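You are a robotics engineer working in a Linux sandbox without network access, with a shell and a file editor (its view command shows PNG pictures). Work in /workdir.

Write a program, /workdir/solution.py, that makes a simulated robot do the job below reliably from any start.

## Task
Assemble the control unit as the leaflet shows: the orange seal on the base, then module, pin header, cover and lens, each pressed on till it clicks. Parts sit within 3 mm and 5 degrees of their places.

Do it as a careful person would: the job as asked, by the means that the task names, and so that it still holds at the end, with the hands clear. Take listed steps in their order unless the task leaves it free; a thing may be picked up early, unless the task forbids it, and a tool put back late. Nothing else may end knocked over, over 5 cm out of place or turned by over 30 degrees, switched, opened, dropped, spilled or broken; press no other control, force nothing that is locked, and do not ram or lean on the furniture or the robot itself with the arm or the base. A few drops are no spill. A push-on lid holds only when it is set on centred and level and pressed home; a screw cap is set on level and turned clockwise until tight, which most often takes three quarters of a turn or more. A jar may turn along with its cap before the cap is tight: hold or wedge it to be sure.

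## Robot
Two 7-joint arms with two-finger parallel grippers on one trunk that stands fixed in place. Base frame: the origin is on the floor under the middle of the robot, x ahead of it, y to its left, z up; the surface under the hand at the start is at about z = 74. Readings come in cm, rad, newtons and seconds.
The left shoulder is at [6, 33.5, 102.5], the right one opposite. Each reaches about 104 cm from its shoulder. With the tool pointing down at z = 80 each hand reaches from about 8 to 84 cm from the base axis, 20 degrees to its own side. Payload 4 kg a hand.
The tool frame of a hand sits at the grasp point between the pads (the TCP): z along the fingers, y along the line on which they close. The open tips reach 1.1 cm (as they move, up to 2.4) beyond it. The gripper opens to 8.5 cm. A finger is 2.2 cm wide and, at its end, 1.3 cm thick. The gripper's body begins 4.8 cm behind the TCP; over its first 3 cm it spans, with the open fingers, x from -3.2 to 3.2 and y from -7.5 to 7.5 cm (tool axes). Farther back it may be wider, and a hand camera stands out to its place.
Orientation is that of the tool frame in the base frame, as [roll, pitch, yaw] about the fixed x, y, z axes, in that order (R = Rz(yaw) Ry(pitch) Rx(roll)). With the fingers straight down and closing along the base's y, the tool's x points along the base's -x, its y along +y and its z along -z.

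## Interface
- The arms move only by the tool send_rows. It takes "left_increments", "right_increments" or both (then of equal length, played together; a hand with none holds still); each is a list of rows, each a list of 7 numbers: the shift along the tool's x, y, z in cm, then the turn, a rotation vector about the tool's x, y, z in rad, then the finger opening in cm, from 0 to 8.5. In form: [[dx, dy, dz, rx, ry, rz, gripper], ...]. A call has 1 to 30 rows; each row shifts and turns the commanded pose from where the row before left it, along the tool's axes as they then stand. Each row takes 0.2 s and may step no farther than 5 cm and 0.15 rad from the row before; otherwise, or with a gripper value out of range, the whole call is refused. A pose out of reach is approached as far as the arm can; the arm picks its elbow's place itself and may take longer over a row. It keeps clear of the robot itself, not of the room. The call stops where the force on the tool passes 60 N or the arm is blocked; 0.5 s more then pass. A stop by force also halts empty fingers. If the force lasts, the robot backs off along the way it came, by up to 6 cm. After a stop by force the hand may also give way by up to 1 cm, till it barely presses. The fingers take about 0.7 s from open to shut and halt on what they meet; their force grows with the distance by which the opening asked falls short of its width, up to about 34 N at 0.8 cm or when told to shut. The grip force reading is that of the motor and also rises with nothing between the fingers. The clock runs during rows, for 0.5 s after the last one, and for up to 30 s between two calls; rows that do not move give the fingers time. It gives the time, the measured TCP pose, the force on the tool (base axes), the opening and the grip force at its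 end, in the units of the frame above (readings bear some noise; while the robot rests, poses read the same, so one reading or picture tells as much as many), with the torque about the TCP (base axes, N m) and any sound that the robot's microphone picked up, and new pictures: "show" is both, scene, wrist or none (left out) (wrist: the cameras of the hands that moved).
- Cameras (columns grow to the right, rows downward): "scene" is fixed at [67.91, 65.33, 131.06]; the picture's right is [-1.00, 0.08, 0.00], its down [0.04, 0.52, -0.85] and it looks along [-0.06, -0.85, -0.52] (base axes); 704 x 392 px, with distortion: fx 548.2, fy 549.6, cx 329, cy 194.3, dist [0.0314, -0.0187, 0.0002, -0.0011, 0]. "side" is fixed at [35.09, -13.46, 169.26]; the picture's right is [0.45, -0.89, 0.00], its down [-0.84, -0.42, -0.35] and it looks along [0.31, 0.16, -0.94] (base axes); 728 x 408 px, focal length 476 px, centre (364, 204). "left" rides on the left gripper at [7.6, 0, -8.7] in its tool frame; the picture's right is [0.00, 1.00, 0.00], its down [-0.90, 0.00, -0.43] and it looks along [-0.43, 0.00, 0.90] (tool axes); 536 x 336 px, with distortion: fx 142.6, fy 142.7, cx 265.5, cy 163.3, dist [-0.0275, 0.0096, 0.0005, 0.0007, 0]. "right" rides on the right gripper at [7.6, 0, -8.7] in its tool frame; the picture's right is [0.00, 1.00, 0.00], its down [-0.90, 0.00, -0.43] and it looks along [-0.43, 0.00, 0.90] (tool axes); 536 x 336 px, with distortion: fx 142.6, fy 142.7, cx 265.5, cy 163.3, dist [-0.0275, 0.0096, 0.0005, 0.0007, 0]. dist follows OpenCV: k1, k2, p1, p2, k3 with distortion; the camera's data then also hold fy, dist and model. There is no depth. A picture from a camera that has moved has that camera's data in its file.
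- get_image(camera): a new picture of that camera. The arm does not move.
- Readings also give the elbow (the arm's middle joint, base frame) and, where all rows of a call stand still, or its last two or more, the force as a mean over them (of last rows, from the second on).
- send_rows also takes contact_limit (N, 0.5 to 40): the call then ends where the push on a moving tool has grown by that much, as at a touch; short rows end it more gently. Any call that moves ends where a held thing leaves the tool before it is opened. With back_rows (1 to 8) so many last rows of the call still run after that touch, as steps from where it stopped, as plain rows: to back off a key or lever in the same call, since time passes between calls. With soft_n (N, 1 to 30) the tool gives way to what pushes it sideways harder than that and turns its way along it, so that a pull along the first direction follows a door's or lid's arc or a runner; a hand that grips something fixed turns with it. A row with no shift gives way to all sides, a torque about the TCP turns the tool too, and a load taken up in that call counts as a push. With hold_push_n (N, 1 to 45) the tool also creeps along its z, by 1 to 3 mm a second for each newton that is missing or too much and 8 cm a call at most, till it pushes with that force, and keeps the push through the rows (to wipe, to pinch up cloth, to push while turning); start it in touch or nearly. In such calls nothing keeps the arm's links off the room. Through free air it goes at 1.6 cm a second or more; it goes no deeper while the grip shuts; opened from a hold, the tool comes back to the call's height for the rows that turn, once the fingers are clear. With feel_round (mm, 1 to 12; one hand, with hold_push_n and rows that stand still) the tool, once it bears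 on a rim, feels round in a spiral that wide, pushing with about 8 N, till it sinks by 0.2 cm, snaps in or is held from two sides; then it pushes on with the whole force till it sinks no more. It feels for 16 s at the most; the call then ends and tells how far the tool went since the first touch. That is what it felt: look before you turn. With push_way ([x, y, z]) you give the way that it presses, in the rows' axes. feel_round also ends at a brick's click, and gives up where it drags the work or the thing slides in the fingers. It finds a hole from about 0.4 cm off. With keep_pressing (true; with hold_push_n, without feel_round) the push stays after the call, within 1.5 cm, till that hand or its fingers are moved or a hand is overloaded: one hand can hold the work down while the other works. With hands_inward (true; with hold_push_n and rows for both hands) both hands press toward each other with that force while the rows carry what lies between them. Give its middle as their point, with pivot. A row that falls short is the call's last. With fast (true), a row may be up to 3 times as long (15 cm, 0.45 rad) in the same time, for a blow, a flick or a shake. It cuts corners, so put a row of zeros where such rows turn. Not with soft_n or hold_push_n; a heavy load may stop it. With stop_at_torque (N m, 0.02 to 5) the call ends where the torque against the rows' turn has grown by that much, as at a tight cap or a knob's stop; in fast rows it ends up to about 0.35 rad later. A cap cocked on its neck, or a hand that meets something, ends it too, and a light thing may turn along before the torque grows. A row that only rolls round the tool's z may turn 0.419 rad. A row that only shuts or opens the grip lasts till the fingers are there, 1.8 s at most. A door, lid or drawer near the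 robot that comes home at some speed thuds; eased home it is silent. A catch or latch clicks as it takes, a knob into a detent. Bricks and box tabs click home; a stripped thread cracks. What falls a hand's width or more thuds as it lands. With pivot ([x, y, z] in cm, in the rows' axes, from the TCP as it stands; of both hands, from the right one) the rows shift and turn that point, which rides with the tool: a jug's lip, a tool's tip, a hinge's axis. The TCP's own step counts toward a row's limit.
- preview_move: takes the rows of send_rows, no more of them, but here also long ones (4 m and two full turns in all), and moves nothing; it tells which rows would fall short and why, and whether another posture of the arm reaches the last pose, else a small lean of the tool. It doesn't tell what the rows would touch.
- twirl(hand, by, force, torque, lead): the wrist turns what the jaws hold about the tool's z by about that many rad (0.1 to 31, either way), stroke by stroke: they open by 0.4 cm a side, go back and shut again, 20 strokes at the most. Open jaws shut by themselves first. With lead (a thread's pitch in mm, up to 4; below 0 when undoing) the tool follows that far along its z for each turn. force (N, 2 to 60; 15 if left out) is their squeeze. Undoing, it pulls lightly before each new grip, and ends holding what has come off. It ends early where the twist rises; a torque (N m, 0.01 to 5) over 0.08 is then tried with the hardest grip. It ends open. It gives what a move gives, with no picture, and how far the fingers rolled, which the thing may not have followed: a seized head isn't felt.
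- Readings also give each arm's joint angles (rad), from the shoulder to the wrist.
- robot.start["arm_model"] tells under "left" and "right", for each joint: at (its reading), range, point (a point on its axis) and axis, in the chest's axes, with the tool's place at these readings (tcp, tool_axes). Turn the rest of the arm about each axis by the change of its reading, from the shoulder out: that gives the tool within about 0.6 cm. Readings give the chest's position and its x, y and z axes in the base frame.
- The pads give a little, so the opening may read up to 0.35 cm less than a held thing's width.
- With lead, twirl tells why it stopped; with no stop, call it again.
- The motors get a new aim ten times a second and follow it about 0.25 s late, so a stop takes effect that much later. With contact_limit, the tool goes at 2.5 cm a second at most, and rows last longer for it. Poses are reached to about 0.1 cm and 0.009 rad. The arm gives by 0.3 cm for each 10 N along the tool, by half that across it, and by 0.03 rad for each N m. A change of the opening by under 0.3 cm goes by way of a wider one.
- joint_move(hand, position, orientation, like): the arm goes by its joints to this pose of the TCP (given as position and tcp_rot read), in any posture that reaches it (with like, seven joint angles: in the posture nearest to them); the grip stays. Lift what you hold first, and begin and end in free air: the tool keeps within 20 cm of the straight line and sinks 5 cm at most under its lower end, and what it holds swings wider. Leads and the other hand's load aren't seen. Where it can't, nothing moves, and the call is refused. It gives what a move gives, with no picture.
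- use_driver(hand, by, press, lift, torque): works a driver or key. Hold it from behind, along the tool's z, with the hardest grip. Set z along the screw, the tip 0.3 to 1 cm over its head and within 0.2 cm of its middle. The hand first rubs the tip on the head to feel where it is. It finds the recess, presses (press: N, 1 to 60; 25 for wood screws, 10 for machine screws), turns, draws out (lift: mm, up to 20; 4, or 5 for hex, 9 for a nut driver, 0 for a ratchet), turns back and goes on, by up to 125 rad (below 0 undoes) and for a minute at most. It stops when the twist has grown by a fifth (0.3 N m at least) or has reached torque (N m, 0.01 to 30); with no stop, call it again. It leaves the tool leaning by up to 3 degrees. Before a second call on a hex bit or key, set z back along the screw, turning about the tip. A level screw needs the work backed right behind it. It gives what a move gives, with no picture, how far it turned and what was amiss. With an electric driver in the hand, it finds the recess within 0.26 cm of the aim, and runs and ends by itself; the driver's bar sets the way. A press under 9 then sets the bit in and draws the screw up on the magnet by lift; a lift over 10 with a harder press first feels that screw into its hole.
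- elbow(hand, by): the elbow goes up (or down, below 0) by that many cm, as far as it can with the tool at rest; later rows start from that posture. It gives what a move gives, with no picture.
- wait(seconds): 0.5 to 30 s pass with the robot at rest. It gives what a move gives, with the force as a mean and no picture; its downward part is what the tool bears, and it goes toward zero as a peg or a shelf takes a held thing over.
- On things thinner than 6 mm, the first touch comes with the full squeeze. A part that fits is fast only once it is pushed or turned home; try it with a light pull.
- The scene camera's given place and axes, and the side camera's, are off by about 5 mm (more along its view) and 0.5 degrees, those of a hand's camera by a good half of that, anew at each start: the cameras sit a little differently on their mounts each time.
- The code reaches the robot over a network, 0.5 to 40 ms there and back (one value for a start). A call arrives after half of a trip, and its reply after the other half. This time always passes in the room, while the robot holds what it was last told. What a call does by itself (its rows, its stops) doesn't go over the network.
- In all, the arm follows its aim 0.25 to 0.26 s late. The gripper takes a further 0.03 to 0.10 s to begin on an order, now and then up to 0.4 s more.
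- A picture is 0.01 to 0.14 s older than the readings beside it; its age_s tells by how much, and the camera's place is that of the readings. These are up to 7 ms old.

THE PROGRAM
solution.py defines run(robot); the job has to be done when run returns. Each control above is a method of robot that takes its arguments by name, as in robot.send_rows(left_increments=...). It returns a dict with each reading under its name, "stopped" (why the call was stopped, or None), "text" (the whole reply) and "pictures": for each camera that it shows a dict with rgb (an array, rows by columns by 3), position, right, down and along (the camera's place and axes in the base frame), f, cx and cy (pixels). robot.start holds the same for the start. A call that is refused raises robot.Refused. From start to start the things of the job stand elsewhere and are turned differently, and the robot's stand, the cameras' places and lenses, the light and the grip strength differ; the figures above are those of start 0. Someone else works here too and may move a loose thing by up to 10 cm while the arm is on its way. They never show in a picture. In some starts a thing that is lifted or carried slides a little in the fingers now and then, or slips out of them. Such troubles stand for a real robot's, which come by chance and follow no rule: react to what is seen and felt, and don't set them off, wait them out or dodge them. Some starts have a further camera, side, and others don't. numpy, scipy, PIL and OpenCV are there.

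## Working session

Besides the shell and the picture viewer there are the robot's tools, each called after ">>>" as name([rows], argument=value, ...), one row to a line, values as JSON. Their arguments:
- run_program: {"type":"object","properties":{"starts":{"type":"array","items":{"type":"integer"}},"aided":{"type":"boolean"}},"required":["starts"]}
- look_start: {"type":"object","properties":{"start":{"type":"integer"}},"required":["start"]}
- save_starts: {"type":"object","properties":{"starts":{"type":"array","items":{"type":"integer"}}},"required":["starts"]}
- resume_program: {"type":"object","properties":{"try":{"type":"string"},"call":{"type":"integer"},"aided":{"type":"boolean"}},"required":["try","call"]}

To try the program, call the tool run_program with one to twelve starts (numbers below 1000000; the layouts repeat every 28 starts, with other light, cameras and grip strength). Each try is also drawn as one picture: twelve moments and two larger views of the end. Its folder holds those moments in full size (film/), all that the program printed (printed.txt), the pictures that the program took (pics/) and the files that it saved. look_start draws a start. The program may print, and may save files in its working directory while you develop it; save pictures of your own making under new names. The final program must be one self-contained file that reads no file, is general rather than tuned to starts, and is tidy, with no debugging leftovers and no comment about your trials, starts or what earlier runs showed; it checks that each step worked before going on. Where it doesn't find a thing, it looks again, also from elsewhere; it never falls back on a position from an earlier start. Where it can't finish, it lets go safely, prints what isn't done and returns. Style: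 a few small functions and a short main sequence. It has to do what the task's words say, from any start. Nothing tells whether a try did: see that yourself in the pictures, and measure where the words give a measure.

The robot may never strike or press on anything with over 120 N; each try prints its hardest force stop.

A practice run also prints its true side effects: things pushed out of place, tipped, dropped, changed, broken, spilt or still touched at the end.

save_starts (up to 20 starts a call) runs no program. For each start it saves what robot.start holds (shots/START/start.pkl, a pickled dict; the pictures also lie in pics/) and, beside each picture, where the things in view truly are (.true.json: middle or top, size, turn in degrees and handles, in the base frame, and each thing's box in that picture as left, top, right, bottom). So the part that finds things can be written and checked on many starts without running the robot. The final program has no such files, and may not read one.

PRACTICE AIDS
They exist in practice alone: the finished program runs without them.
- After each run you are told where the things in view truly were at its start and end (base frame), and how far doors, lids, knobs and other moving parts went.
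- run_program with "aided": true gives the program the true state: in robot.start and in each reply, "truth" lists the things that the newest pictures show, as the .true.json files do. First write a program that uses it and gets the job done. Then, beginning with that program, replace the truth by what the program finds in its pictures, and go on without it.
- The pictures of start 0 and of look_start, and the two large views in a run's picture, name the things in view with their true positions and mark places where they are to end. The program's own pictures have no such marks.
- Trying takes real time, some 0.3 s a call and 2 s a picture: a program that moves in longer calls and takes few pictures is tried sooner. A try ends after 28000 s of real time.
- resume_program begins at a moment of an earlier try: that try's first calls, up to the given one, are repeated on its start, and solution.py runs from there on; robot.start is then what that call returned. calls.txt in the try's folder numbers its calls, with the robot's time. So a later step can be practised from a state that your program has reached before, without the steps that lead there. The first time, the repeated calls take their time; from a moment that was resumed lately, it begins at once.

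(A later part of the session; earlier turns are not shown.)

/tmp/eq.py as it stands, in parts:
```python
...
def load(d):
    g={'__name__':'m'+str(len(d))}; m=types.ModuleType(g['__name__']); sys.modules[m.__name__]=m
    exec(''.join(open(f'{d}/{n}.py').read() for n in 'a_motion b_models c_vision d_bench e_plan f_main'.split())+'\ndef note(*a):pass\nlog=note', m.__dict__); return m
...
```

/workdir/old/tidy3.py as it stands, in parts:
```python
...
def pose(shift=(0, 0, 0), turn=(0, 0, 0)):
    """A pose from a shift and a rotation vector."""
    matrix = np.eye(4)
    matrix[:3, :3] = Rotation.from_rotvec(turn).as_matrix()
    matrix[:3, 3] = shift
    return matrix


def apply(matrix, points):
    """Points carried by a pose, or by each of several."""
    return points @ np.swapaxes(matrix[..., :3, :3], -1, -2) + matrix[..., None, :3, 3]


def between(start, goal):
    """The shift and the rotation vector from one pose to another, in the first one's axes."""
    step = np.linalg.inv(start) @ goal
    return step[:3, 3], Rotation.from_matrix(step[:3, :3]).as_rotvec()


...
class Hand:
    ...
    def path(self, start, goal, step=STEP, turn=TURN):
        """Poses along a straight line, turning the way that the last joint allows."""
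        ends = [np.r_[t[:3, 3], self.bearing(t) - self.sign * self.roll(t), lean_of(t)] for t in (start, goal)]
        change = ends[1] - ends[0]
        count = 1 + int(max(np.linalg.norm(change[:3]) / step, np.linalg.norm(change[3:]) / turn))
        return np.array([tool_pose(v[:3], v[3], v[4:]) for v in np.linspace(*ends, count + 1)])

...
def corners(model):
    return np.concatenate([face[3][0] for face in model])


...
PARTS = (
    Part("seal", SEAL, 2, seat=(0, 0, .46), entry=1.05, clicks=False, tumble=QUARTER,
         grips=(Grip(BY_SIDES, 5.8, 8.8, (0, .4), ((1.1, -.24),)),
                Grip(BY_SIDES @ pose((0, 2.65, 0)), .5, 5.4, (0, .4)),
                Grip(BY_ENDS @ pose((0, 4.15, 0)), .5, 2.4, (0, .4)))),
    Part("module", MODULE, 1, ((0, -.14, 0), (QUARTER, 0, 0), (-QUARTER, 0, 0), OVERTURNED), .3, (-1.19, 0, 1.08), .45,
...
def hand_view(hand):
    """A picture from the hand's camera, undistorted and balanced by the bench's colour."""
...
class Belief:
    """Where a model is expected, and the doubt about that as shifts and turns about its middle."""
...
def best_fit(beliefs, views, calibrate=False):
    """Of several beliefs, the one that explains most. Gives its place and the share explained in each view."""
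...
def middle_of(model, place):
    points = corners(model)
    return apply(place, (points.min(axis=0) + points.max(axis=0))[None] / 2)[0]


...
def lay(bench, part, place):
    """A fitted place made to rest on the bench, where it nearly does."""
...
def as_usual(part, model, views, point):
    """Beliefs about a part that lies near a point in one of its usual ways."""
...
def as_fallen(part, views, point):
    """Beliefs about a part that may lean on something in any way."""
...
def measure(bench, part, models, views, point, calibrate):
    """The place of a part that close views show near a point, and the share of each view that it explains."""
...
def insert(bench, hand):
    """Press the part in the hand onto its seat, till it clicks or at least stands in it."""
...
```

```bash
cd /workdir && sed -n 900,1311p solution.py
```

```text
    raise (Setback if holding else Lost)(f"the {part.name} is not to be seen")


def locate_unit(bench, hand=None, maybe=None, calibrate=False):
    """Measure the base's place; one more part may be on it by now."""
    models = [bench.unit()] + ([bench.unit(maybe)] if maybe else [])
    bench.base, views = locate(bench, HOUSING, models, hand, calibrate)
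    bench.base_views = views if len(views) > 1 else bench.base_views


# ---------------------------------------------------------------- choosing a grasp

LEANS = np.radians([0, 6, -6, 12, -12, 18, -18, 25, -25, 33, -33, 42, -42, 52, -52, 62, -62, 70, -70])
TALLEST = np.array([0, 3.1, 1.35, 2, 3.1, 4.7, 3])     # what each colour can reach above the bench
PLAY = 1.1                  # how much wider than the part the fingers come down
DETOUR = 2.5                # the cost of setting a part down on the way
HOPELESS = 20               # the cost from which a plan is not tried


@dataclass
class Plan:
    part: Part
    hand: Hand
    grip: Grip
    place: np.ndarray       # where the part lies
    pick: np.ndarray        # the tool in the part's frame as it takes hold
    hold: np.ndarray        # the same once the part is in the fingers
    goal: np.ndarray        # where the part is to go
    direct: bool            # onto the unit, or else to a better place on the bench
    taken: bool = False     # whether the fingers got hold of the part


def lowest_tip(grip, lean, along):
    """How low the middle of a leant fingertip's edge may go, at a point along the grip's faces."""
    def rise(half):
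        corner = 1.1 * abs(np.sin(lean))
        return min(corner, (half + along * np.sign(lean)) * abs(np.tan(lean))) if half < 1 else corner

    return max(height + rise(half) for half, height in grip.floors or ((1.1, grip.heights[0] + .06),))


def holds(grip, direct):
    """Tool poses in the part's frame, with a cost for each; those for the direct way leave room at the seat."""
    face = np.meshgrid(np.linspace(-.5, .5, 45) * grip.length, 0, np.linspace(*grip.heights, 12))
    face = np.stack(face, -1).reshape(-1, 3)
    reach = max(grip.length / 2 - 1.2, .6)
    lifts = (0, .3, .7) if direct else (-.5, -.25, 0, .3, .7)
    found = []
    for lean, along, lift in itertools.product(LEANS, np.linspace(-reach, reach, 7), lifts):
        pad = tool_pose((along, 0, lowest_tip(grip, lean, along) + lift), 0, (0, lean, 0))
        x, _, z = apply(np.linalg.inv(pad), face).T
        touching = face[(np.abs(x) < 1.05) & (z < 0) & (z > -3.7)]
        if len(touching):
            tool = grip.frame @ pad @ pose((0, 0, -fingertip(grip.width)))
            offset = abs(touching[:, 0].mean()) + .2 * abs(along) + np.hypot(*grip.frame[:2, 3])
            found += [(tool @ pose(turn=flip * UP), len(touching), offset, abs(lean)) for flip in (0, np.pi)]
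    tools, area, offset, lean = map(np.array, zip(*found))
    cost = 4 * (1 - area / area.max()) ** 2 + .25 * offset + lean * (.7 + .5 * lean)
    return tools[cost < 4], cost[cost < 4]


def unit_height(bench, points):
    """How high the unit stands at each point, NaN beside it."""
    local = apply(np.linalg.inv(bench.base), points)[..., :2]
    heights = np.full(local.shape[:-1], np.nan)
    over = (np.abs(local) < corners(BASE).max(axis=0)[:2]).all(axis=-1)
    near, tops = local[over], 0
    for _, _, top, (contour, *_) in bench.unit():
        if np.ptp(contour[:, 2]) == 0:
            within = (near >= contour.min(axis=0)[:2]) & (near <= contour.max(axis=0)[:2])
            tops = np.maximum(tops, top * within.all(axis=-1))
    heights[over] = tops
    return heights


def hindrance(bench, points, views):
    """How deep each set of points lies in things; views show where low places are free."""
    height = points[..., 2] - bench.height
    low = height < CLEAR - .7
    ceiling = np.full(low.sum(), CLEAR - .7)
    for view in views:
        ceiling = np.fmin(ceiling, view.sample(TALLEST[view.classes], points[low]))
    unit = unit_height(bench, points[low])
    depth = 20 * excess(-height, 0) + 2 * bench.overhang(points)
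    depth[low] += np.minimum(excess(np.where(np.isnan(unit), ceiling, unit), height[low]), .5)
    return depth.sum(axis=-1)


def pose_costs(bench, hand, grip, tools, views):
    """The cost of having the hand at these poses, and of rising from them."""
    cost = np.maximum(hand.strain(tools), hand.strain(raised(tools, CLEAR)))
    possible = np.isfinite(cost)
    points = apply(tools[possible], hand_outline(grip.width, grip.width + PLAY))
    cost[possible] += bench.caution * hindrance(bench, points, views)
    return cost


def best_picks(bench, hand, part, grip, tools, place, views, sways, tried):
    """For each hold, the easiest tool pose that leads to it, and its cost. Poses like those tried before cost more."""
    turns = np.array([pose(turn=(sway, 0, 0)) for sway in sways])
    picks = (part.alike(np.eye(4))[:, None, None] @ tools @ turns[:, None]).reshape(-1, *tools.shape)
    cost = pose_costs(bench, hand, grip, place @ picks, views)
    cost += np.tile(np.abs(np.sin(sways)) * (26 if np.ptp(grip.heights) < .8 else 6), part.symmetry)[:, None]
    for plan in tried:
        likeness = excess(1, np.abs(place @ picks - plan.place @ plan.pick).max(axis=(-1, -2)) / 3)
        cost += likeness * (.3 if plan.taken else 1)
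    return picks[cost.argmin(axis=0), np.arange(len(tools))], cost.min(axis=0)


def plans(bench, part, place, views, goals, direct, tried):
    """(cost, plan) for the best ways to bring a part to one of the goals, which are (pose, cost)."""
    sways, sights = ((0,), bench.base_views) if direct else ((0, .09, -.09, .18, -.18), bench.overview)
    found = []
    for hand, grip in itertools.product(bench.hands, [grip for grip in part.grips if grip.floors or not direct]):
        tools, holding = holds(grip, direct)
        if place[2, 2] < .2 and not direct:
            tools, holding = np.r_[tools, grip.overturn @ tools], np.r_[holding, holding]
        picks, taking = best_picks(bench, hand, part, grip, tools, place, views, sways, tried)
        good = np.flatnonzero(holding + taking < bench.caution * HOPELESS / 2)
        giving = np.array([pose_costs(bench, hand, grip, goal @ tools[good], sights) + cost for goal, cost in goals])
        ranking = sorted(zip((holding + taking)[good] + giving.min(axis=0), good, giving.argmin(axis=0)))
        found += [(total, Plan(part, hand, grip, place, picks[i], tools[i], goals[goal][0], direct))
                  for total, i, goal in ranking[:8] if total < bench.caution * HOPELESS]
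    return found


def rests(bench, part):
    """Poses on the free bench for a part, with a cost that is least when it stands as it would on the unit."""
    point = free_spots(bench, np.abs(corners(part.model)[:, :2]).max() + 2.5)[0]
    angles = np.arange(-6, 6) * np.pi / 6
    headings = np.arctan2(bench.base[1, 0], bench.base[0, 0]) + angles
    return [(place, DETOUR + 2 * np.linalg.norm(turn) + .2 * abs(angle))
            for turn in part.turns for place, angle in zip(resting(part.model, point, turn, headings), angles)]


def choose(bench, part, place, views, tried):
    """The best plan that an arm can follow, if any. What may be upside down unseen is first laid on its side."""
    taken = [plan for plan in tried if plan.taken]
    relayed = bool(taken) and not taken[-1].direct
    stood_up = not taken or relayed and taken[-1].goal[2, 2] > .8
    doubtful = part.two_faced and place[2, 2] > .8 and not stood_up
    seats = [(seat, 0) for seat in part.alike(bench.seat(part))]
    options = [] if doubtful else plans(bench, part, place, views, seats, True, tried)
    if min((cost for cost, _ in options), default=np.inf) > DETOUR + 1 + 5 * relayed:
        survey(bench)
        goals = [(rest, cost) for rest, cost in rests(bench, part) if not doubtful or rest[2, 2] < .5]
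        options += plans(bench, part, place, views, goals, False, tried)
    for cost, plan in sorted(options, key=lambda option: option[0]):
        pick, put = place @ plan.pick, plan.goal @ plan.hold
        call_up(bench, plan.hand)
        if plan.hand.reaches(raised(pick, CLEAR), pick, raised(pick, CLEAR), raised(put, CLEAR), put):
            return plan
    return None


def shoves(bench, hand, part, place, views):
    """(cost, tool, way) for closed fingers behind a part, which is to be pushed that way over the free bench."""
    middle, fingers = middle_of(part.model, place), hand_outline(0, 0)
    for angle, roll in itertools.product(np.arange(16) * np.pi / 8, (-1, 0, 1, 2)):
        way = np.array([np.cos(angle), np.sin(angle), 0])
        extent = (apply(place, corners(part.model)) - middle) @ way
        tool = hand.facing(middle + (extent.min() - 2) * way, roll, fingertip(0) * UP)
        tool = raised(tool, bench.height + .15 - apply(tool, fingers)[:, 2].min())
        ahead = middle + (extent.max() + np.arange(1, 5)[:, None]) * way
        cost = excess(2, bench.room[cells(ahead)]).sum() + .3 * np.linalg.norm(ahead[-1, :2] - MIDDLE)
        yield cost + hand.strain(tool) + hindrance(bench, apply(tool, fingers), views), tool, way


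# ---------------------------------------------------------------- assembling

BACK = pose((0, 0, -2.5))   # the last stretch of the way to a part runs along the fingers
FIRM = 9                    # newtons that press a part home
SQUEEZE = .55               # how much less than a part's width the fingers are asked for
ATTEMPTS = 32               # for all parts together
STUCK = 9                   # the caution from which a part is shoved elsewhere rather than tried again


def reach_down(hand, grasp, opening):
    """Bring the open fingers round a part; if they meet something, draw them back and give False."""
    hand.set_grip(opening)
    for goal, step in ((grasp @ BACK, .6), (grasp @ pose((0, 0, -.6)), .3), (grasp, .15)):
        if not hand.move(goal, step=step, contact_limit=TOUCH) and distance(hand.tool, goal) > .2:
            hand.move(hand.tool @ BACK, step=.6)
            return False
        hand.settle(goal)
    return True


def look_again(bench, plan, views):
    """The place of a part, once the hand that is to take it has seen it from just above."""
    hand, part = plan.hand, plan.part
    if views[0].hand is not hand:
        views = look_round(bench, hand, middle_of(part.model, plan.place))
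    views = [*views, look(bench, hand, plan.place @ plan.pick @ BACK)]
    place, shares = best_fit([Belief(part.model, plan.place, (.2, .2, .2, .03, .03, .05))], views)
    if shares[-1] < ENOUGH / 2:
        raise Setback(f"the {part.name} is no longer where it was")
    return lay(bench, part, place)


def take(bench, plan, views):
    """Close the fingers on a part. For a hand that cannot look, the base is measured beforehand."""
    hand, part = plan.hand, plan.part
    if hand in bench.viewers:
        grasp = look_again(bench, plan, views) @ plan.pick
    else:
        grasp = plan.place @ plan.pick
        with suppress(Lost):
            locate_unit(bench)
        call_up(bench, hand)
        travel(bench, hand, grasp @ BACK)
    if not any(reach_down(hand, grasp, plan.grip.width + play) for play in (PLAY, PLAY / 2)):
        bench.caution += 2
        raise Setback(f"something is in the way to the {part.name}")
    hand.set_grip(plan.grip.width - SQUEEZE)
    if abs(hand.opening - plan.grip.width) > .3:
        bench.caution += 1
        raise Setback(f"the fingers missed the {part.name}")
    plan.hold = plan.hold @ pose(between(grasp, hand.tool)[0] * (1, 0, 1))
    hand.task, plan.taken, bench.caution = plan, True, 1
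    hand.move(raised(hand.tool, 1.5), step=.5)


def push(hand, goal, force):
    """Go down to a pose, and beyond, till there is a click or the push is that firm. Gives the height that is left."""
    hand.stay(2)
    idle, clicks = hand.force[2], hand.clicks
    for level in np.arange(hand.tool[2, 3] - goal[2, 3] - .29, -1, -.29):
        missing = force - (hand.force[2] - idle)
        if missing < 2 or hand.clicks != clicks:
            break
        if not hand.move(raised(goal, level), step=.1, contact_limit=min(missing, force)):
            break
    return hand.tool[2, 3] - goal[2, 3]


def circle_down(hand, goal):
    """Come down in a narrowing spiral, so that the seal slips over the collar of the base."""
    turns = np.linspace(0, 1, 28)
    offsets = np.c_[.42 * (1 - turns) * np.cos(21 * turns), .42 * (1 - turns) * np.sin(21 * turns), .8 - .45 * turns]
    hand.move(raised(goal, .8), step=.2, contact_limit=TOUCH)
    hand.move(*[pose(offset) @ goal for offset in offsets], contact_limit=2 * FIRM)


def insert(bench, hand):
    """Press the part in the hand onto its seat, till it clicks or at least stands in it."""
    plan, clicks = hand.task, hand.clicks
    part, hover = plan.part, plan.part.entry + .8
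    for near in (.25, .45, .7):
        if hand in bench.viewers:
            locate_unit(bench, hand)
        plan.goal = min(part.alike(bench.seat(part)), key=lambda seat: np.linalg.norm(between(seat, plan.goal)[1]))
        goal = plan.goal @ plan.hold
        travel(bench, hand, goal)
        hand.move(raised(goal, hover), step=.6, contact_limit=TOUCH)
        hand.settle(raised(goal, hover))
        if not part.clicks:
            circle_down(hand, goal)
        left = push(hand, goal, FIRM if part.clicks else TOUCH)
        if hand.clicks > clicks or hand.clicks == clicks and abs(left) < near:
            return
        hand.move(raised(hand.tool, hover), step=.5)
        if hand.clicks < clicks:
            raise Setback("a part has come loose")
    raise Setback(f"the {part.name} does not go home")


def set_down(bench, hand):
    """Stand the part in the hand on the bench."""
    goal = hand.task.goal @ hand.task.hold
    travel(bench, hand, goal)
    if hand.move(raised(goal, 1), step=.6, contact_limit=TOUCH):
        push(hand, goal, 3)


def let_go(bench, hand):
    """Open the fingers a little, draw them out and rise."""
    if hand.task:
        bench.points[hand.task.part.name] = middle_of(hand.task.part.model, hand.tool @ np.linalg.inv(hand.task.hold))
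    hand.task = None
    if hand.grip < WIDE:
        if hand.grip < hand.opening - .3:
            hand.set_grip(hand.opening + PLAY)
        hand.move(hand.tool @ BACK, step=.6)
        travel(bench, hand, hand.tool)
        hand.set_grip(WIDE)


def put_away(bench, hand):
    """Free a hand after a setback, setting down what it still holds."""
    if hand.holding:
        plan = hand.task
        plan.goal, _ = min(rests(bench, plan.part), key=lambda rest: rest[1] + pose_costs(
            bench, hand, plan.grip, (rest[0] @ plan.hold)[None], bench.overview)[0])
        with suppress(Setback):
            set_down(bench, hand)
    with suppress(Setback):
        let_go(bench, hand)


def shove(bench, part, place, views):
    """Push a part a little way with closed fingers, to where it may be easier to take."""
    survey(bench)
    hand, bench.caution = bench.nearest(place[:3, 3]), 1
    cost, tool, way = min(shoves(bench, hand, part, place, views), key=lambda option: option[0])
    if not np.isfinite(cost):
        raise Lost(f"the {part.name} is out of reach")
    call_up(bench, hand)
    travel(bench, hand, tool)
    hand.set_grip(0)
    hand.move(raised(tool, 1), step=.6, contact_limit=TOUCH)
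    if not hand.move(tool, step=.2, contact_limit=TOUCH):
        hand.move(raised(hand.tool, .3))
    hand.move(pose(4 * way) @ hand.tool, step=.4, contact_limit=TOUCH)
    hand.move(pose(-way) @ hand.tool, step=.4, contact_limit=TOUCH)
    let_go(bench, hand)


def sits(bench, part):
    """Whether the part is seen at its seat; one that has yet to click may stand a little proud."""
    locate_unit(bench, maybe=part)
    seat, tilt = bench.seat(part), part.tilt / 3
    place, shares = best_fit([Belief(part.model, seat, (.3, .3, .3, tilt, tilt, .1))], bench.base_views)
    shift, turn = np.linalg.norm(between(seat, place), axis=1) / (3 if part.clicks else 1)
    return np.median(shares) > ENOUGH and shift < .2 and turn < .04


def press(bench, part):
    """Press with closed fingers on a part that stands in its seat."""
    top = apply(bench.seat(part), corners(part.model)[:, 2].max() * UP[None])[0]
    hand = bench.nearest(top)
    tool = hand.facing(top, 1.5, fingertip(0) * UP)
    call_up(bench, hand)
    travel(bench, hand, raised(tool, 3))
    hand.set_grip(0)
    hand.move(raised(tool, 1), step=.6, contact_limit=TOUCH)
    hand.settle(raised(tool, 1))
    push(hand, tool, FIRM + 4)
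    hand.move(raised(tool, 3), step=.6)
    hand.set_grip(WIDE)


def clicked(bench, parts):
    """Whether as many clicks stand as these parts should give."""
    return bench.clicks >= sum(part.clicks for part in parts)


def is_home(bench, part):
    """Whether a part is heard or seen to be home. While a click is missing, the parts that lie open are pressed."""
    parts = [*bench.fitted, part]
    if part.clicks and clicked(bench, parts):
        return True
    if not sits(bench, part):
        return False
    for i, other in reversed(list(enumerate(parts))):
        if not clicked(bench, parts) and all(abs(later.seat[0] - other.seat[0]) > 2 for later in parts[i + 1:]):
            press(bench, other)
    return clicked(bench, parts)


def bring(bench, part, tried):
    """Take a part and press it onto the unit, or set it down where it can be taken better."""
    place, views = locate(bench, part, [part.model])
    plan = bench.caution < STUCK and choose(bench, part, place, views, [plan for plan in tried if plan.part is part])
    if not plan:
        shove(bench, part, place, views)
        raise Setback(f"the {part.name} could not be taken as it lay")
    tried.append(plan)
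    take(bench, plan, views)
    (insert if plan.direct else set_down)(bench, plan.hand)
    let_go(bench, plan.hand)


def assemble(bench):
    """Fit the parts in their order, going back to one that has come loose."""
    tried = []
    for _ in range(ATTEMPTS):
        part = PARTS[len(bench.fitted)]
        try:
            bring(bench, part, tried)
        except Setback as setback:
            print(f"Trying again: {setback}.")
            for hand in bench.hands:
                put_away(bench, hand)
        while not clicked(bench, bench.fitted):
            part = bench.fitted.pop()
        with suppress(Setback, Lost):
            if is_home(bench, part):
                bench.fitted.append(part)
        if len(bench.fitted) == len(PARTS):
            return


def run(robot):
    bench = Bench(robot)
    try:
        try_cameras(bench)
        for hand in bench.hands:
            travel(bench, hand, hand.home)
        survey(bench)
        feel_height(bench)
        for hand in bench.viewers:
            locate_unit(bench, hand, calibrate=True)
        assemble(bench)
    except (Setback, Lost, robot.Refused) as trouble:
        print(f"Stopping: {trouble}.")
    for hand in bench.hands:
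        put_away(bench, hand)
        with suppress(Setback):
            travel(bench, hand, hand.home)
    missing = [part.name for part in PARTS[len(bench.fitted):]]
    print(f"Not fitted: {', '.join(missing)}." if missing else "The control unit is assembled.")
```

```bash
cd /workdir && ls runs/048_start6007 && ls runs/048_start6007/pics | grep png | tail -60 | tr '\n' ' ' && sed -n 640,790p runs/048_start6007/calls.txt | cut -c1-220
```

```text
calls.txt
film
film.png
pics
printed.txt
solution.py
618_right.png 621_right.png 624_right.png 629_left.png 666_right.png 669_right.png 673_right.png 676_right.png 679_right.png 682_right.png 687_right.png 713_right.png 716_right.png 719_right.png 722_right.png 725_right.png 728_right.png 732_right.png 759_right.png 762_right.png 765_right.png 768_right.png 771_right.png 774_right.png 778_right.png 804_right.png 807_right.png 810_right.png 813_right.png 816_right.png 819_right.png 823_right.png 848_right.png 851_right.png 854_right.png 857_right.png 860_right.png 863_right.png 867_right.png 889_right.png 892_right.png 896_right.png 899_right.png 902_right.png 905_right.png 909_right.png 930_right.png 933_right.png 936_right.png 939_right.png 942_right.png 946_right.png 950_right.png 976_right.png 979_right.png 982_right.png 985_right.png 988_right.png 991_right.png 995_right.png 640 991.0 s send_rows
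641 991.8 s send_rows
642 993.7 s send_rows
643 994.5 s send_rows
644 995.2 s send_rows
645 995.9 s send_rows
646 997.3 s send_rows
647 998.0 s send_rows
648 998.7 s send_rows
649 999.5 s send_rows
650 1000.2 s send_rows
651 1001.0 s send_rows
652 1007.1 s send_rows
653 1008.2 s send_rows
654 1009.6 s send_rows
655 1010.7 s send_rows
656 1012.6 s send_rows
657 1014.3 s send_rows
658 1015.1 s send_rows
659 1015.1 s get_image
660 1019.1 s send_rows
661 1019.8 s send_rows
662 1019.8 s get_image
663 1023.8 s send_rows
664 1024.5 s send_rows
665 1024.6 s get_image
666 1030.1 s send_rows
667 1030.8 s send_rows
668 1030.8 s get_image
669 1034.8 s send_rows
670 1035.5 s send_rows
671 1035.6 s get_image
672 1039.5 s send_rows
673 1040.3 s send_rows
674 1040.3 s get_image
675 1040.8 s preview_move
676 1042.6 s send_rows
677 1043.3 s send_rows
678 1043.3 s get_image
679 1045.4 s send_rows
680 1046.6 s send_rows
681 1047.4 s send_rows
682 1048.1 s send_rows
683 1048.8 s send_rows
684 1049.6 s send_rows
685 1050.3 s send_rows
686 1052.3 s send_rows
687 1053.0 s send_rows
688 1053.7 s send_rows
689 1054.5 s send_rows
690 1055.2 s send_rows
691 1055.9 s send_rows
692 1057.5 s send_rows
693 1058.2 s send_rows
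694 1059.0 s send_rows
695 1059.7 s send_rows
696 1060.5 s send_rows
697 1061.2 s send_rows
698 1063.0 s send_rows
699 1064.5 s send_rows
700 1065.6 s send_rows
701 1067.5 s send_rows
702 1069.4 s send_rows
703 1070.2 s send_rows
704 1070.2 s get_image
705 1074.2 s send_rows
706 1074.9 s send_rows
707 1074.9 s get_image
708 1078.9 s send_rows
709 1079.6 s send_rows
710 1079.7 s get_image
711 1085.0 s send_rows
712 1085.8 s send_rows
713 1085.8 s get_image
714 1089.8 s send_rows
715 1090.5 s send_rows
716 1090.5 s get_image
717 1094.5 s send_rows
718 1095.2 s send_rows
719 1095.2 s get_image
720 1095.8 s preview_move
721 1097.5 s send_rows
722 1098.2 s send_rows
723 1098.2 s get_image
724 1100.3 s send_rows
725 1101.6 s send_rows
726 1102.4 s send_rows
727 1103.1 s send_rows
728 1103.8 s send_rows
729 1104.6 s send_rows
730 1105.3 s send_rows
731 1107.2 s send_rows
732 1108.0 s send_rows
733 1108.7 s send_rows
734 1109.5 s send_rows
735 1110.2 s send_rows
736 1110.9 s send_rows
737 1112.2 s send_rows
738 1113.0 s send_rows
739 1113.7 s send_rows
740 1114.5 s send_rows
741 1115.2 s send_rows
742 1116.9 s send_rows
743 1118.5 s send_rows
744 1119.4 s send_rows
745 1121.5 s send_rows
746 1123.2 s send_rows
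747 1124.0 s send_rows
748 1124.0 s get_image
749 1128.0 s send_rows
750 1128.7 s send_rows
751 1128.7 s get_image
752 1132.7 s send_rows
753 1133.4 s send_rows
754 1133.5 s get_image
755 1138.7 s send_rows
756 1139.5 s send_rows
757 1139.5 s get_image
758 1143.5 s send_rows
759 1144.2 s send_rows
760 1144.2 s get_image
761 1148.2 s send_rows
762 1148.9 s send_rows
763 1149.0 s get_image
764 1149.5 s preview_move
765 1151.3 s send_rows
766 1152.0 s send_rows
767 1152.1 s get_image
768 1154.1 s send_rows
769 1155.4 s send_rows
770 1156.1 s send_rows
771 1156.9 s send_rows
772 1157.7 s send_rows
773 1158.4 s send_rows
774 1160.3 s send_rows
775 1161.1 s send_rows
776 1161.8 s send_rows
777 1162.5 s send_rows
778 1164.1 s send_rows
779 1164.8 s send_rows
780 1165.6 s send_rows
781 1166.3 s send_rows
782 1167.0 s send_rows
783 1167.8 s send_rows
784 1173.9 s send_rows
785 1175.1 s send_rows
786 1176.4 s send_rows
787 1177.5 s send_rows
788 1179.5 s send_rows
789 1181.2 s send_rows
790 1181.9 s send_rows
```

```bash
cd /workdir && ls runs/048_start6007/pics | grep png | sort -n | tr '\n' ' ' | cut -c1-4000; echo; cat runs/048_start6007/pics/687_right.json; python3 - <<'E'
import json, numpy as np, cv2, glob
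d='runs/048_start6007/pics/'
names=sorted([f for f in glob.glob(d+'*_right.png')], key=lambda f:int(f.split('/')[-1].split('_')[0]))
names=[n for n in names if int(n.split('/')[-1].split('_')[0])>=660]
tiles=[]
for n in names:
    im=cv2.imread(n)
    b,g,r=[im[...,i].astype(float) for i in range(3)]
    m=((r>1.5*g)&(r>1.3*b)&(r>60)&(g<1.25*b)).astype(np.uint8)
    k,lab,st,c=cv2.connectedComponentsWithStats(m)
    if k<2: continue
    i=1+st[1:,4].argmax()
    x,y=c[i].astype(int)
    p=cv2.copyMakeBorder(im,40,40,40,40,cv2.BORDER_CONSTANT)
    t=cv2.resize(p[y+10:y+70,x+10:x+70],None,fx=3,fy=3,interpolation=cv2.INTER_CUBIC)
    cv2.putText(t,n.split('/')[-1].split('_')[0],(2,14),0,.5,(0,255,255),1)
    tiles.append(t)
print(len(tiles))
tiles=tiles[:63]
while len(tiles)%7: tiles.append(np.zeros_like(tiles[0]))
cv2.imwrite('/tmp/l6007.png',np.vstack([np.hstack(tiles[i:i+7]) for i in range(0,len(tiles),7)]))
E
```

```text
000_left.png 000_right.png 000_scene.png 000_side.png 002_left.png 004_right.png 010_left.png 014_left.png 017_left.png 022_right.png 026_right.png 029_right.png 034_left.png 045_left.png 049_left.png 052_left.png 057_right.png 061_right.png 065_right.png 070_left.png 074_left.png 077_left.png 082_left.png 108_left.png 120_right.png 124_right.png 127_right.png 131_right.png 134_right.png 138_right.png 142_right.png 163_right.png 176_right.png 192_right.png 195_right.png 199_right.png 204_left.png 207_left.png 210_left.png 216_right.png 219_right.png 222_right.png 226_right.png 252_right.png 256_right.png 259_right.png 263_left.png 267_left.png 270_left.png 274_left.png 303_right.png 306_right.png 309_right.png 314_left.png 317_left.png 320_left.png 326_right.png 329_right.png 332_right.png 336_right.png 363_right.png 383_left.png 386_left.png 389_left.png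 393_left.png 411_left.png 430_left.png 433_left.png 436_left.png 440_left.png 462_left.png 494_right.png 497_right.png 500_right.png 506_left.png 509_left.png 512_left.png 515_left.png 532_left.png 548_left.png 560_left.png 587_right.png 590_right.png 593_right.png 597_left.png 600_left.png 603_left.png 607_left.png 611_left.png 614_left.png 618_right.png 621_right.png 624_right.png 629_left.png 666_right.png 669_right.png 673_right.png 676_right.png 679_right.png 682_right.png 687_right.png 713_right.png 716_right.png 719_right.png 722_right.png 725_right.png 728_right.png 732_right.png 759_right.png 762_right.png 765_right.png 768_right.png 771_right.png 774_right.png 778_right.png 804_right.png 807_right.png 810_right.png 813_right.png 816_right.png 819_right.png 823_right.png 848_right.png 851_right.png 854_right.png 857_right.png 860_right.png 863_right.png 867_right.png 889_right.png 892_right.png 896_right.png 899_right.png 902_right.png 905_right.png 909_right.png 930_right.png 933_right.png 936_right.png 939_right.png 942_right.png 946_right.png 950_right.png 976_right.png 979_right.png 982_right.png 985_right.png 988_right.png 991_right.png 995_right.png 1018_right.png 1021_right.png 1024_right.png 1027_right.png 1030_right.png 1033_right.png 1037_left.png 1040_left.png 1043_left.png 1047_right.png 1051_right.png 1054_right.png 1068_right.png 1071_right.png 1074_right.png 1078_left.png 1081_left.png 1084_left.png 1090_right.png 1093_right.png 1096_right.png 1099_right.png 1111_right.png 1114_right.png 1117_right.png 1120_right.png 1123_right.png 1126_right.png 1130_left.png 1133_left.png 1136_left.png 1141_right.png 1144_right.png 1147_right.png 1152_left.png 1155_left.png 1158_left.png 1162_left.png 1192_right.png 1195_right.png 1198_right.png 1202_left.png 1205_left.png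 1208_left.png 1213_right.png 1216_right.png 1219_right.png 1222_right.png 1248_right.png 1265_right.png 1281_right.png 1284_right.png 1287_right.png 

{"position": [69.94, -13.14, 86.41], "right": [-0.8914, -0.4531, 0.0049], "down": [-0.3135, 0.6245, 0.7154], "along": [-0.3272, 0.6362, -0.6987], "f": 142.6, "cx": 265.5, "cy": 163.3, "fy": 142.7, "dist": [-0.0275, 0.0096, 0.0005, 0.0007, 0], "model": "radial", "age_s": 0.022}93
```

View /tmp/l6007.png

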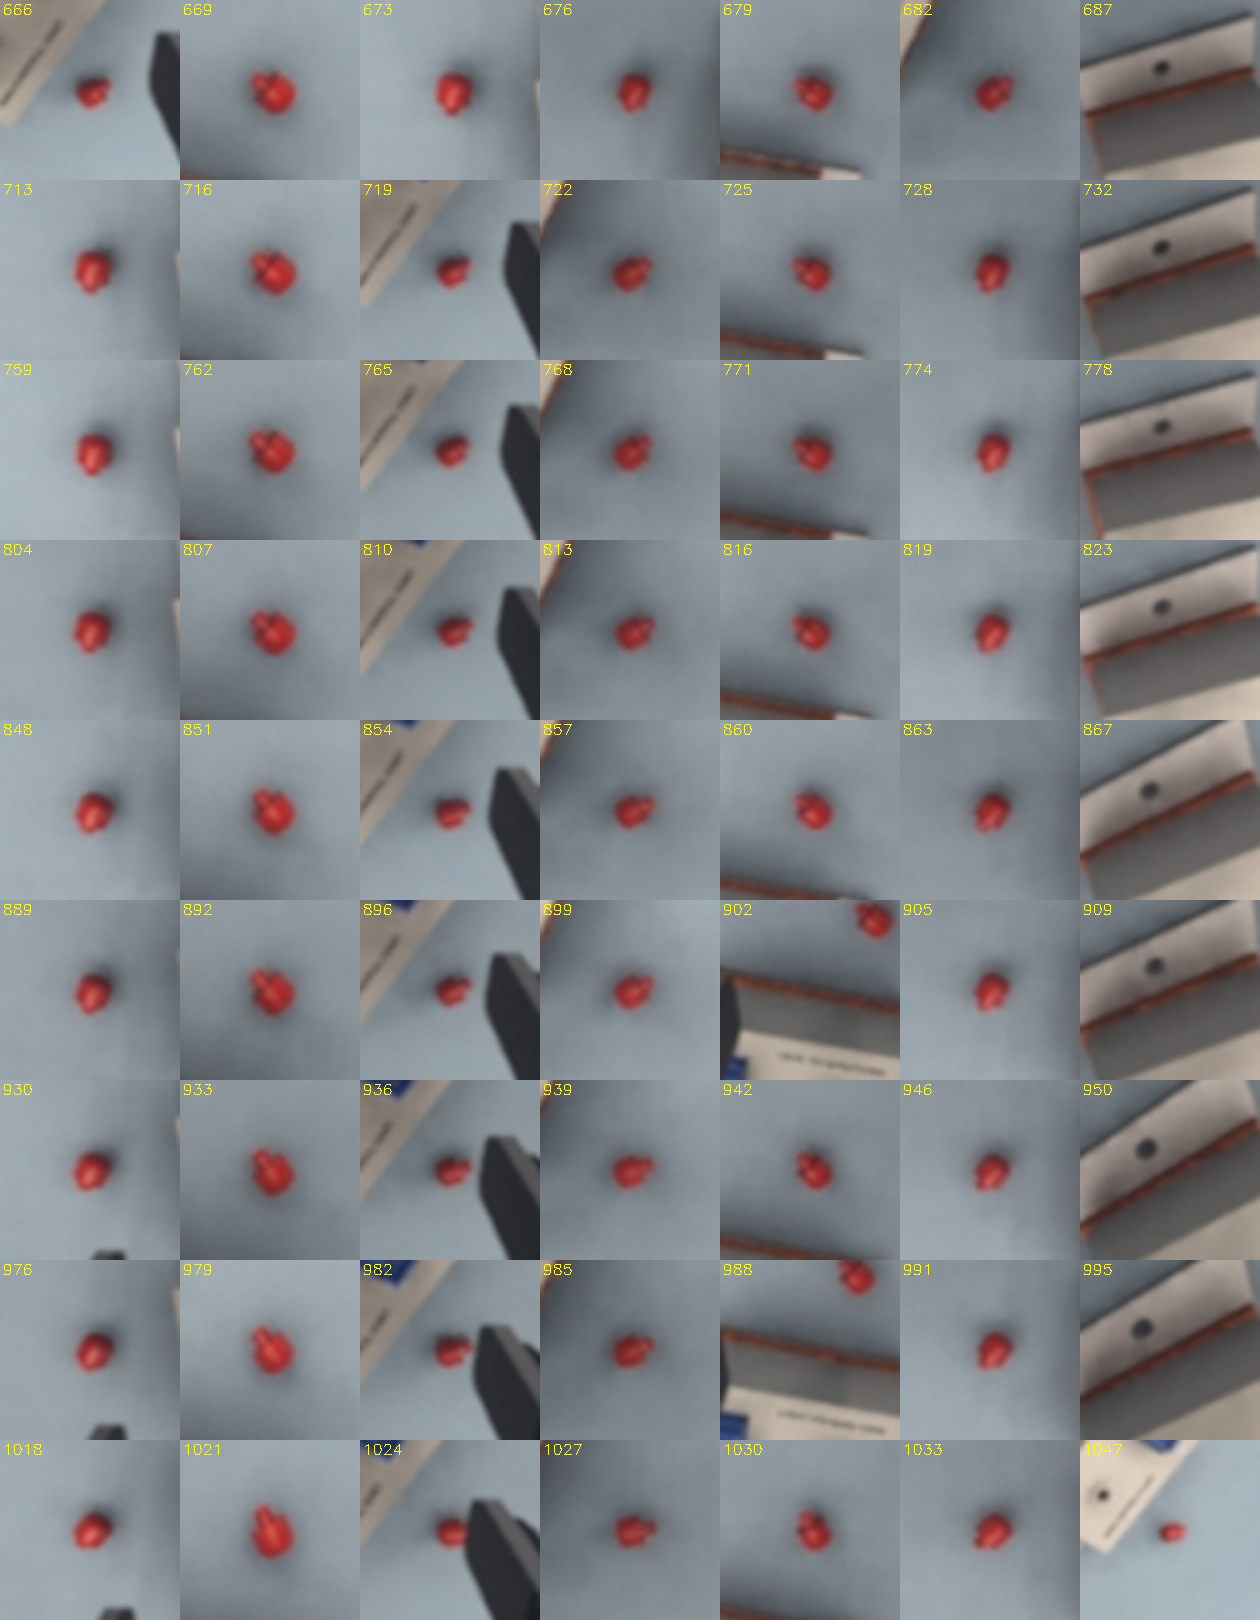

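```bash
cd /workdir && ls . old | head -120; cat build.sh; cat final.py; python3 - <<'E'
import json
for n in (57,61,65,676,679,682,687,732,778,823,867,909,950,995):
    j=json.load(open(f'/workdir/runs/048_start6007/pics/{n:03d}_right.json'))
    print(n,j['position'],j['along'],j['right'])
E
```

```text
.:
__pycache__
build.sh
dev
final.py
lg.sh
mont.py
old
pics
runs
shots
solution.py
src
start0
tab.py

old:
d_plan.py
src1
tidy1.py
tidy2.py
tidy3.py
w4
w5
w6
w7
w8
#!/bin/bash
# dev build
cd /workdir; cat src/a_motion.py src/b_models.py src/c_vision.py src/d_bench.py src/e_plan.py src/f_main.py dev/devlib.py $@ > solution.py; python3 -m py_compile solution.py && wc -l solution.py
import re, sys, py_compile
names = 'a_motion b_models c_vision d_bench e_plan f_main'.split()
text = ''.join(open(f'src/{n}.py').read() for n in names)
a = '''def hand_view(hand, picture=None):  # DEV signature
    """A picture from the hand's camera, undistorted and balanced by the bench's colour."""
    if picture is None:  # DEV
        hand.stay()
        picture = seen(hand, hand.robot.get_image(camera=hand.side))["pictures"][hand.side]
'''
b = '''def hand_view(hand):
    """A picture from the hand's camera, undistorted and balanced by the bench's colour."""
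    hand.stay()
    picture = hand.robot.get_image(camera=hand.side)["pictures"][hand.side]
'''
assert a in text
text = text.replace(a, b)
text = ''.join(l for l in text.splitlines(True) if '# DEV' not in l)
assert 'DEV' not in text
out = sys.argv[1] if len(sys.argv) > 1 else 'solution.py'
open(out, 'w').write(text)
py_compile.compile(out, doraise=True)
print(len(text.splitlines()), 'lines')
57 [49.88, -3.37, 89.69] [0.4204, -0.1056, -0.9011] [0.2377, 0.9713, -0.0029]
61 [61.2, 1.61, 90.15] [-0.2124, -0.373, -0.9032] [0.8705, -0.4922, -0.0014]
65 [62.74, -10.49, 89.93] [-0.3031, 0.3132, -0.9] [-0.7148, -0.6993, -0.0026]
676 [69.57, -7.44, 89.99] [-0.2982, 0.3073, -0.9036] [-0.7215, -0.6923, 0.0026]
679 [68.25, 4.44, 89.92] [-0.2169, -0.371, -0.9029] [0.8631, -0.505, 0.0002]
682 [56.95, -0.06, 89.92] [0.4168, -0.1038, -0.9031] [0.2465, 0.9691, 0.0023]
687 [69.94, -13.14, 86.41] [-0.3272, 0.6362, -0.6987] [-0.8914, -0.4531, 0.0049]
732 [69.45, -13.04, 86.48] [-0.2963, 0.647, -0.7026] [-0.9101, -0.4144, 0.0023]
778 [70.07, -12.49, 86.54] [-0.3411, 0.6241, -0.7029] [-0.8784, -0.4779, 0.002]
823 [69.21, -12.79, 86.46] [-0.2992, 0.6499, -0.6987] [-0.9083, -0.4184, -0.0004]
867 [67.42, -13.14, 86.57] [-0.1891, 0.6848, -0.7038] [-0.9635, -0.2675, -0.0016]
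909 [67.85, -12.56, 86.52] [-0.2389, 0.6715, -0.7015] [-0.9432, -0.3324, 0.003]
950 [65.85, -12.68, 86.56] [-0.1317, 0.701, -0.7009] [-0.9827, -0.1857, -0.001]
995 [66.16, -12.36, 86.47] [-0.1698, 0.6917, -0.7019] [-0.9703, -0.2418, -0.0035]
```

```bash
cd /workdir && ls dev && wc -l dev/* 2>/dev/null | tail -50; cat dev/devlib.py; cat lg.sh
```

```text
b_models_param.py
bias.py
brief.py
c1.py
cls.py
crop.py
data.py
devlib.py
dims.py
e1.py
e2.py
e3.py
e4.py
ed.py
expo.py
fitvar.py
g.sh
gate.py
h.sh
hyp.py
hypall.py
inhand.py
lens2.py
lens3.py
lens4.py
lensfit.py
lensshow.py
lensup.py
lev.py
lib0.py
lr.py
meas.py
pic.py
remeasure.py
scan.py
short.py
slips.py
vis.py
x1.py
x10.py
x2.py
x3.py
x4.py
x5.py
x6.py
x7.py
x8.py
x9.py
x_bright.py
x_wash.py
   20 dev/bias.py
   19 dev/brief.py
   34 dev/c1.py
   13 dev/cls.py
   13 dev/crop.py
   15 dev/data.py
   65 dev/devlib.py
   52 dev/dims.py
   23 dev/e1.py
   24 dev/e2.py
   37 dev/e3.py
   45 dev/e4.py
    4 dev/ed.py
   22 dev/expo.py
   34 dev/fitvar.py
    3 dev/g.sh
   24 dev/gate.py
    3 dev/h.sh
   15 dev/hyp.py
   26 dev/hypall.py
   15 dev/inhand.py
   14 dev/lens2.py
   26 dev/lens3.py
   28 dev/lens4.py
   52 dev/lensfit.py
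   11 dev/lensshow.py
   29 dev/lensup.py
   12 dev/lev.py
   63 dev/lib0.py
   11 dev/lr.py
   26 dev/meas.py
   12 dev/pic.py
   13 dev/remeasure.py
   11 dev/scan.py
    8 dev/short.py
   11 dev/slips.py
   52 dev/vis.py
   33 dev/x1.py
   17 dev/x10.py
   14 dev/x2.py
   35 dev/x3.py
   28 dev/x4.py
   39 dev/x5.py
   24 dev/x6.py
   33 dev/x7.py
   18 dev/x8.py
   24 dev/x9.py
   14 dev/x_bright.py
   14 dev/x_wash.py
 1247 total

# ---- dev only
import pickle, time
np.set_printoptions(precision=2, suppress=True, linewidth=170)
_LOG = open('log.txt', 'w'); _T0 = time.time(); _TRUTH = {}; _PICS = []; _REC = []; _B = []
NAMES = {'base':'housing base','seal':'frame seal','module':'driver module','header':'pin header','cover':'housing cover','lens':'signal lens'}
HALF = {'base':.74,'seal':.2,'module':.9,'header':1.77,'cover':1.48,'lens':.85}
def log(*a): print(*a, file=_LOG, flush=True)
def things(r):
    t = r.get('truth')
    if isinstance(t, dict): t = t.get('things', t)
    return {x['name']: x for x in t} if t else {}
def start(bench, robot):
    _B.append(bench); _TRUTH.update(things(robot.start))
def note(hand):
    r = hand.reply
    extra = [l for l in r['text'].split('\n') if not l.startswith(('left_', 'right_', 'chest', 'time_s')) and 'joints allow' not in l and l.strip()]
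    extra = [l.split('; the commanded')[0].replace('the force on the tool changed by as much as was asked', 'touch') for l in extra]
    if extra: log('    >', hand.side, '%.0fs' % r['time_s'], hand.tool[:3, 3], ' | '.join(extra)[:230])
def seen(hand, reply):
    for n, t in things(reply).items():
        o = _TRUTH.get(n)
        if o and np.linalg.norm(np.subtract(o['centre'], t['centre'])) > .6 and not (hand.task and NAMES[hand.task.part.name] == n):
            log('    moved', n, o['centre'], '->', t['centre'], t['yaw'], t['tilt'])
    _TRUTH.update(things(reply))
    p = dict(reply['pictures'][hand.side]); p['rgb'] = cv2.imencode('.png', p['rgb'])[1]
    _PICS.append(dict(side=hand.side, tool=hand.tool.copy(), pic=p, truth=dict(_TRUTH), opening=hand.opening, grip=hand.grip, q=hand.reply[hand.side + '_joint angles']))
    return reply
def report(bench, tag, part, place, shares, views, expected=None):
    mid = middle_of(part.model, place); yaw = np.degrees(np.arctan2(place[1, 0], place[0, 0])); tilt = np.degrees(np.arccos(np.clip(place[2, 2], -1, 1)))
    s = '%-7s %-6s %s #%d at %s yaw %.0f tilt %.1f share %s' % (tag, part.name, views[0].hand.side[0], len(_PICS) - 1, mid, yaw, tilt, shares)
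    t = _TRUTH.get(NAMES[part.name])
    if t:
        per = 360 / part.symmetry
        s += ' | err %s yaw %.0f true tilt %d' % (apply(place, HALF[part.name] * UP[None])[0] - t['centre'], (yaw - t['yaw'] + per / 2) % per - per / 2, t['tilt'])
    if expected is not None:
        d = between(expected, place); s += ' | vs expected %s %s' % (d[0], np.degrees(d[1]).round(1))
    log(s)
    _REC.append(dict(tag=tag, part=part.name, place=place, shares=shares, last=len(_PICS) - 1, n=len(views), mount=views[0].hand.mount.copy(), expected=expected, fitted=len(bench.fitted), height=bench.height))
def report_plan(cost, plan, place):
    k, g = place @ plan.pick, plan.goal @ plan.hold
    log('PLAN %s cost %.2f %s width %.1f hold %s lean %.0f/%.0f roll %.1f/%.1f direct %s  [%.0fs real]' % (plan.part.name, cost, plan.hand.side, plan.grip.width, plan.hold[:3, 3], np.degrees(np.linalg.norm(lean_of(k))), np.degrees(np.linalg.norm(lean_of(g))), plan.hand.roll(k), plan.hand.roll(g), plan.direct, time.time() - _T0))
def finish(bench):
    log('END real %.0fs cpu %.0fs sim %.0fs pictures %d' % (time.time() - _T0, time.process_time(), max(h.reply['time_s'] for h in bench.hands), len(_PICS)))
    pickle.dump((_PICS, _REC), open('rec.pkl', 'wb'))
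import ctypes, glob as _glob
try: ctypes.CDLL(_glob.glob(np.__path__[0] + '.libs/libscipy_openblas*')[0]).scipy_openblas_set_num_threads64_(1)
except Exception as e: log('blas', e)
cv2.setNumThreads(1)
def wrapped(f):
    def run(robot):
        try: f(robot)
        except Exception:
            import traceback; log(traceback.format_exc()); print('DEV CRASH')
        finally:
            if _B: finish(_B[0])
    return run
run = wrapped(run)
def peek(bench, hand):
    if not _TRUTH: return
    seen(hand, hand.robot.get_image(camera=hand.side)); plan = hand.task
    t, b = _TRUTH[NAMES[plan.part.name]], _TRUTH[NAMES['base']]
    seat = pose(b['centre'], np.radians(b['yaw']) * UP) @ pose(plan.part.seat)
    mine = apply(hand.tool @ np.linalg.inv(plan.hold), HALF[plan.part.name] * UP[None])[0]; per = 360 / plan.part.symmetry
    log('  truly off', apply(np.linalg.inv(seat), np.array([t['centre']]))[0, :2], 'slid %.2f' % (mine[2] - t['centre'][2]), 'tilt', t['tilt'], 'yaw %.0f' % ((t['yaw'] - b['yaw'] + per / 2) % per - per / 2))
#!/bin/bash
# lg.sh run from to
sed -e 's/stopped in row \([0-9]*\) ([a-z]* hand)/row \1/' -e 's/  */ /g' -e 's/\[ /[/g' -e 's/ \]/]/g' -e 's/the force on the tool changed by as much as was asked.*/touch/' runs/$1/log.txt | grep -n "" | sed -n "${2:-1},${3:-400}p" | cut -c1-${W:-200}
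```

```bash
cd /workdir && cat > dev/r6007.py <<'E'
import json, sys, numpy as np, cv2
sys.path.insert(0,'/workdir')
import importlib.util
spec=importlib.util.spec_from_file_location('S', sys.argv[1] if len(sys.argv)>1 else '/workdir/old/tidy3.py'); S=importlib.util.module_from_spec(spec); sys.modules['S']=S; spec.loader.exec_module(S)
np.set_printoptions(precision=2, suppress=True, linewidth=170)
D='/workdir/runs/048_start6007/pics/'
CAM=np.eye(4); CAM[:3,3]=(7.6,0,-8.7); CAM[:3,:3]=np.c_[[0,1,0],[-.903,0,-.43],[-.43,0,.903]]
class R:
    def get_image(s,camera): return {'pictures':{camera:s.pic}}
class H:
    side='right'; mount=np.eye(4); balance=1; grip=8.5; robot=R(); task=None
    def stay(s): pass
h=H()
def view(n):
    j=json.load(open(D+f'{n:03d}_right.json')); j['rgb']=cv2.imread(D+f'{n:03d}_right.png')[...,::-1].copy()
    h.robot.pic=j; g=S.pose(j['position']); g[:3,:3]=np.c_[j['right'],j['down'],j['along']]
    h.tool=g@np.linalg.inv(CAM)
    return S.hand_view(h)
class B: height=74.0
b=B()
def show(tag,part,place,shares):
    print(tag,S.middle_of(part.model,place),'axis',place[:3,2],'tilt %.0f'%np.degrees(np.arccos(place[2,2])),'low %.2f'%(S.apply(place,S.corners(part.model))[:,2].min()),shares)
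if __name__=='__main__':
    vs=[view(n) for n in (57,61,65)]
    place,sh=S.measure(b,S.HOUSING,[S.BASE],vs,np.array([56.5,-4.5,74]),True); show('base',S.HOUSING,place,sh); print(S.between(np.eye(4),h.mount))
    L=S.PARTS[-1]
    for ns in ((676,679,682,687),(722,725,728,732),(857,860,863,867),(985,988,991,995)):
        vs=[view(n) for n in ns]
        pt=np.array([62.5,-1,74.])
        bel=S.as_usual(L,L.model,vs[:3],pt)
        p,sh=S.best_fit(bel,vs[:3]); show('usual',L,p,sh)
        p2,sh=S.best_fit(S.as_fallen(L,vs[:3],pt),vs[:3]); show('fallen',L,p2,sh)
        p,sh=S.measure(b,L,[L.model],vs[:3],pt,False); show('measure',L,p,sh)
        p=S.lay(b,L,p)
        p,sh=S.best_fit([S.Belief(L.model,p,(.2,.2,.2,.03,.03,.05))],vs); show('again',L,p,sh)
        print('tool',h.tool[:3,3],h.tool[:3,2],h.tool[:3,1])
E
python3 dev/r6007.py
```

```text
base [57.35 -5.17 74.75] axis [ 0. -0.  1.] tilt 0 low 74.00 [0.71 0.84 0.86]
(array([-0.17,  0.07, -0.45]), array([-0.  ,  0.01,  0.  ]))
usual [64.33 -2.08 74.57] axis [ 0.45 -0.89  0.01] tilt 89 low 73.91 [0.95 0.91 0.96]
fallen [64.32 -2.09 74.57] axis [ 0.42 -0.91  0.04] tilt 88 low 73.90 [0.95 0.92 0.96]
measure [64.33 -2.08 74.57] axis [ 0.45 -0.89  0.01] tilt 89 low 73.91 [0.95 0.91 0.96]
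again [64.31 -2.09 74.59] axis [ 0.45 -0.9   0.  ] tilt 90 low 73.93 [0.95 0.91 0.96 0.92]
tool [65.32 -4.12 80.87] [-0.16  0.31 -0.94] [-0.89 -0.45  0.  ]
usual [64.24 -1.79 74.59] axis [ 0.42 -0.91  0.  ] tilt 90 low 73.93 [0.95 0.93 0.95]
fallen [64.23 -1.79 74.6 ] axis [ 0.4  -0.92  0.04] tilt 88 low 73.93 [0.95 0.93 0.95]
measure [64.24 -1.79 74.59] axis [ 0.42 -0.91  0.  ] tilt 90 low 73.93 [0.95 0.93 0.95]
again [64.23 -1.8  74.59] axis [ 0.42 -0.91 -0.  ] tilt 90 low 73.93 [0.95 0.93 0.95 0.91]
tool [65.25 -3.85 80.89] [-0.14  0.31 -0.94] [-0.91 -0.41  0.  ]
usual [64.01 -1.11 74.63] axis [ 0.26 -0.96  0.01] tilt 89 low 73.97 [0.96 0.93 0.94]
fallen [64.01 -1.11 74.63] axis [ 0.26 -0.97 -0.  ] tilt 90 low 73.97 [0.95 0.93 0.95]
measure [64.01 -1.11 74.63] axis [ 0.26 -0.96  0.01] tilt 89 low 73.97 [0.96 0.93 0.94]
again [64.01 -1.12 74.61] axis [ 0.26 -0.96  0.  ] tilt 90 low 73.95 [0.96 0.92 0.94 0.92]
tool [64.73 -3.41 80.96] [-0.09  0.33 -0.94] [-0.96 -0.27 -0.  ]
usual [63.07 -0.33 74.56] axis [ 0.21 -0.98  0.  ] tilt 90 low 73.89 [0.95 0.94 0.96]
fallen [63.06 -0.33 74.58] axis [ 0.2  -0.98  0.03] tilt 88 low 73.92 [0.95 0.94 0.96]
measure [63.07 -0.33 74.56] axis [ 0.21 -0.98  0.  ] tilt 90 low 73.89 [0.95 0.94 0.96]
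again [63.08 -0.33 74.58] axis [ 0.21 -0.98 -0.  ] tilt 90 low 73.92 [0.95 0.94 0.95 0.92]
tool [63.73 -2.54 80.89] [-0.08  0.33 -0.94] [-0.97 -0.24 -0.  ]
```

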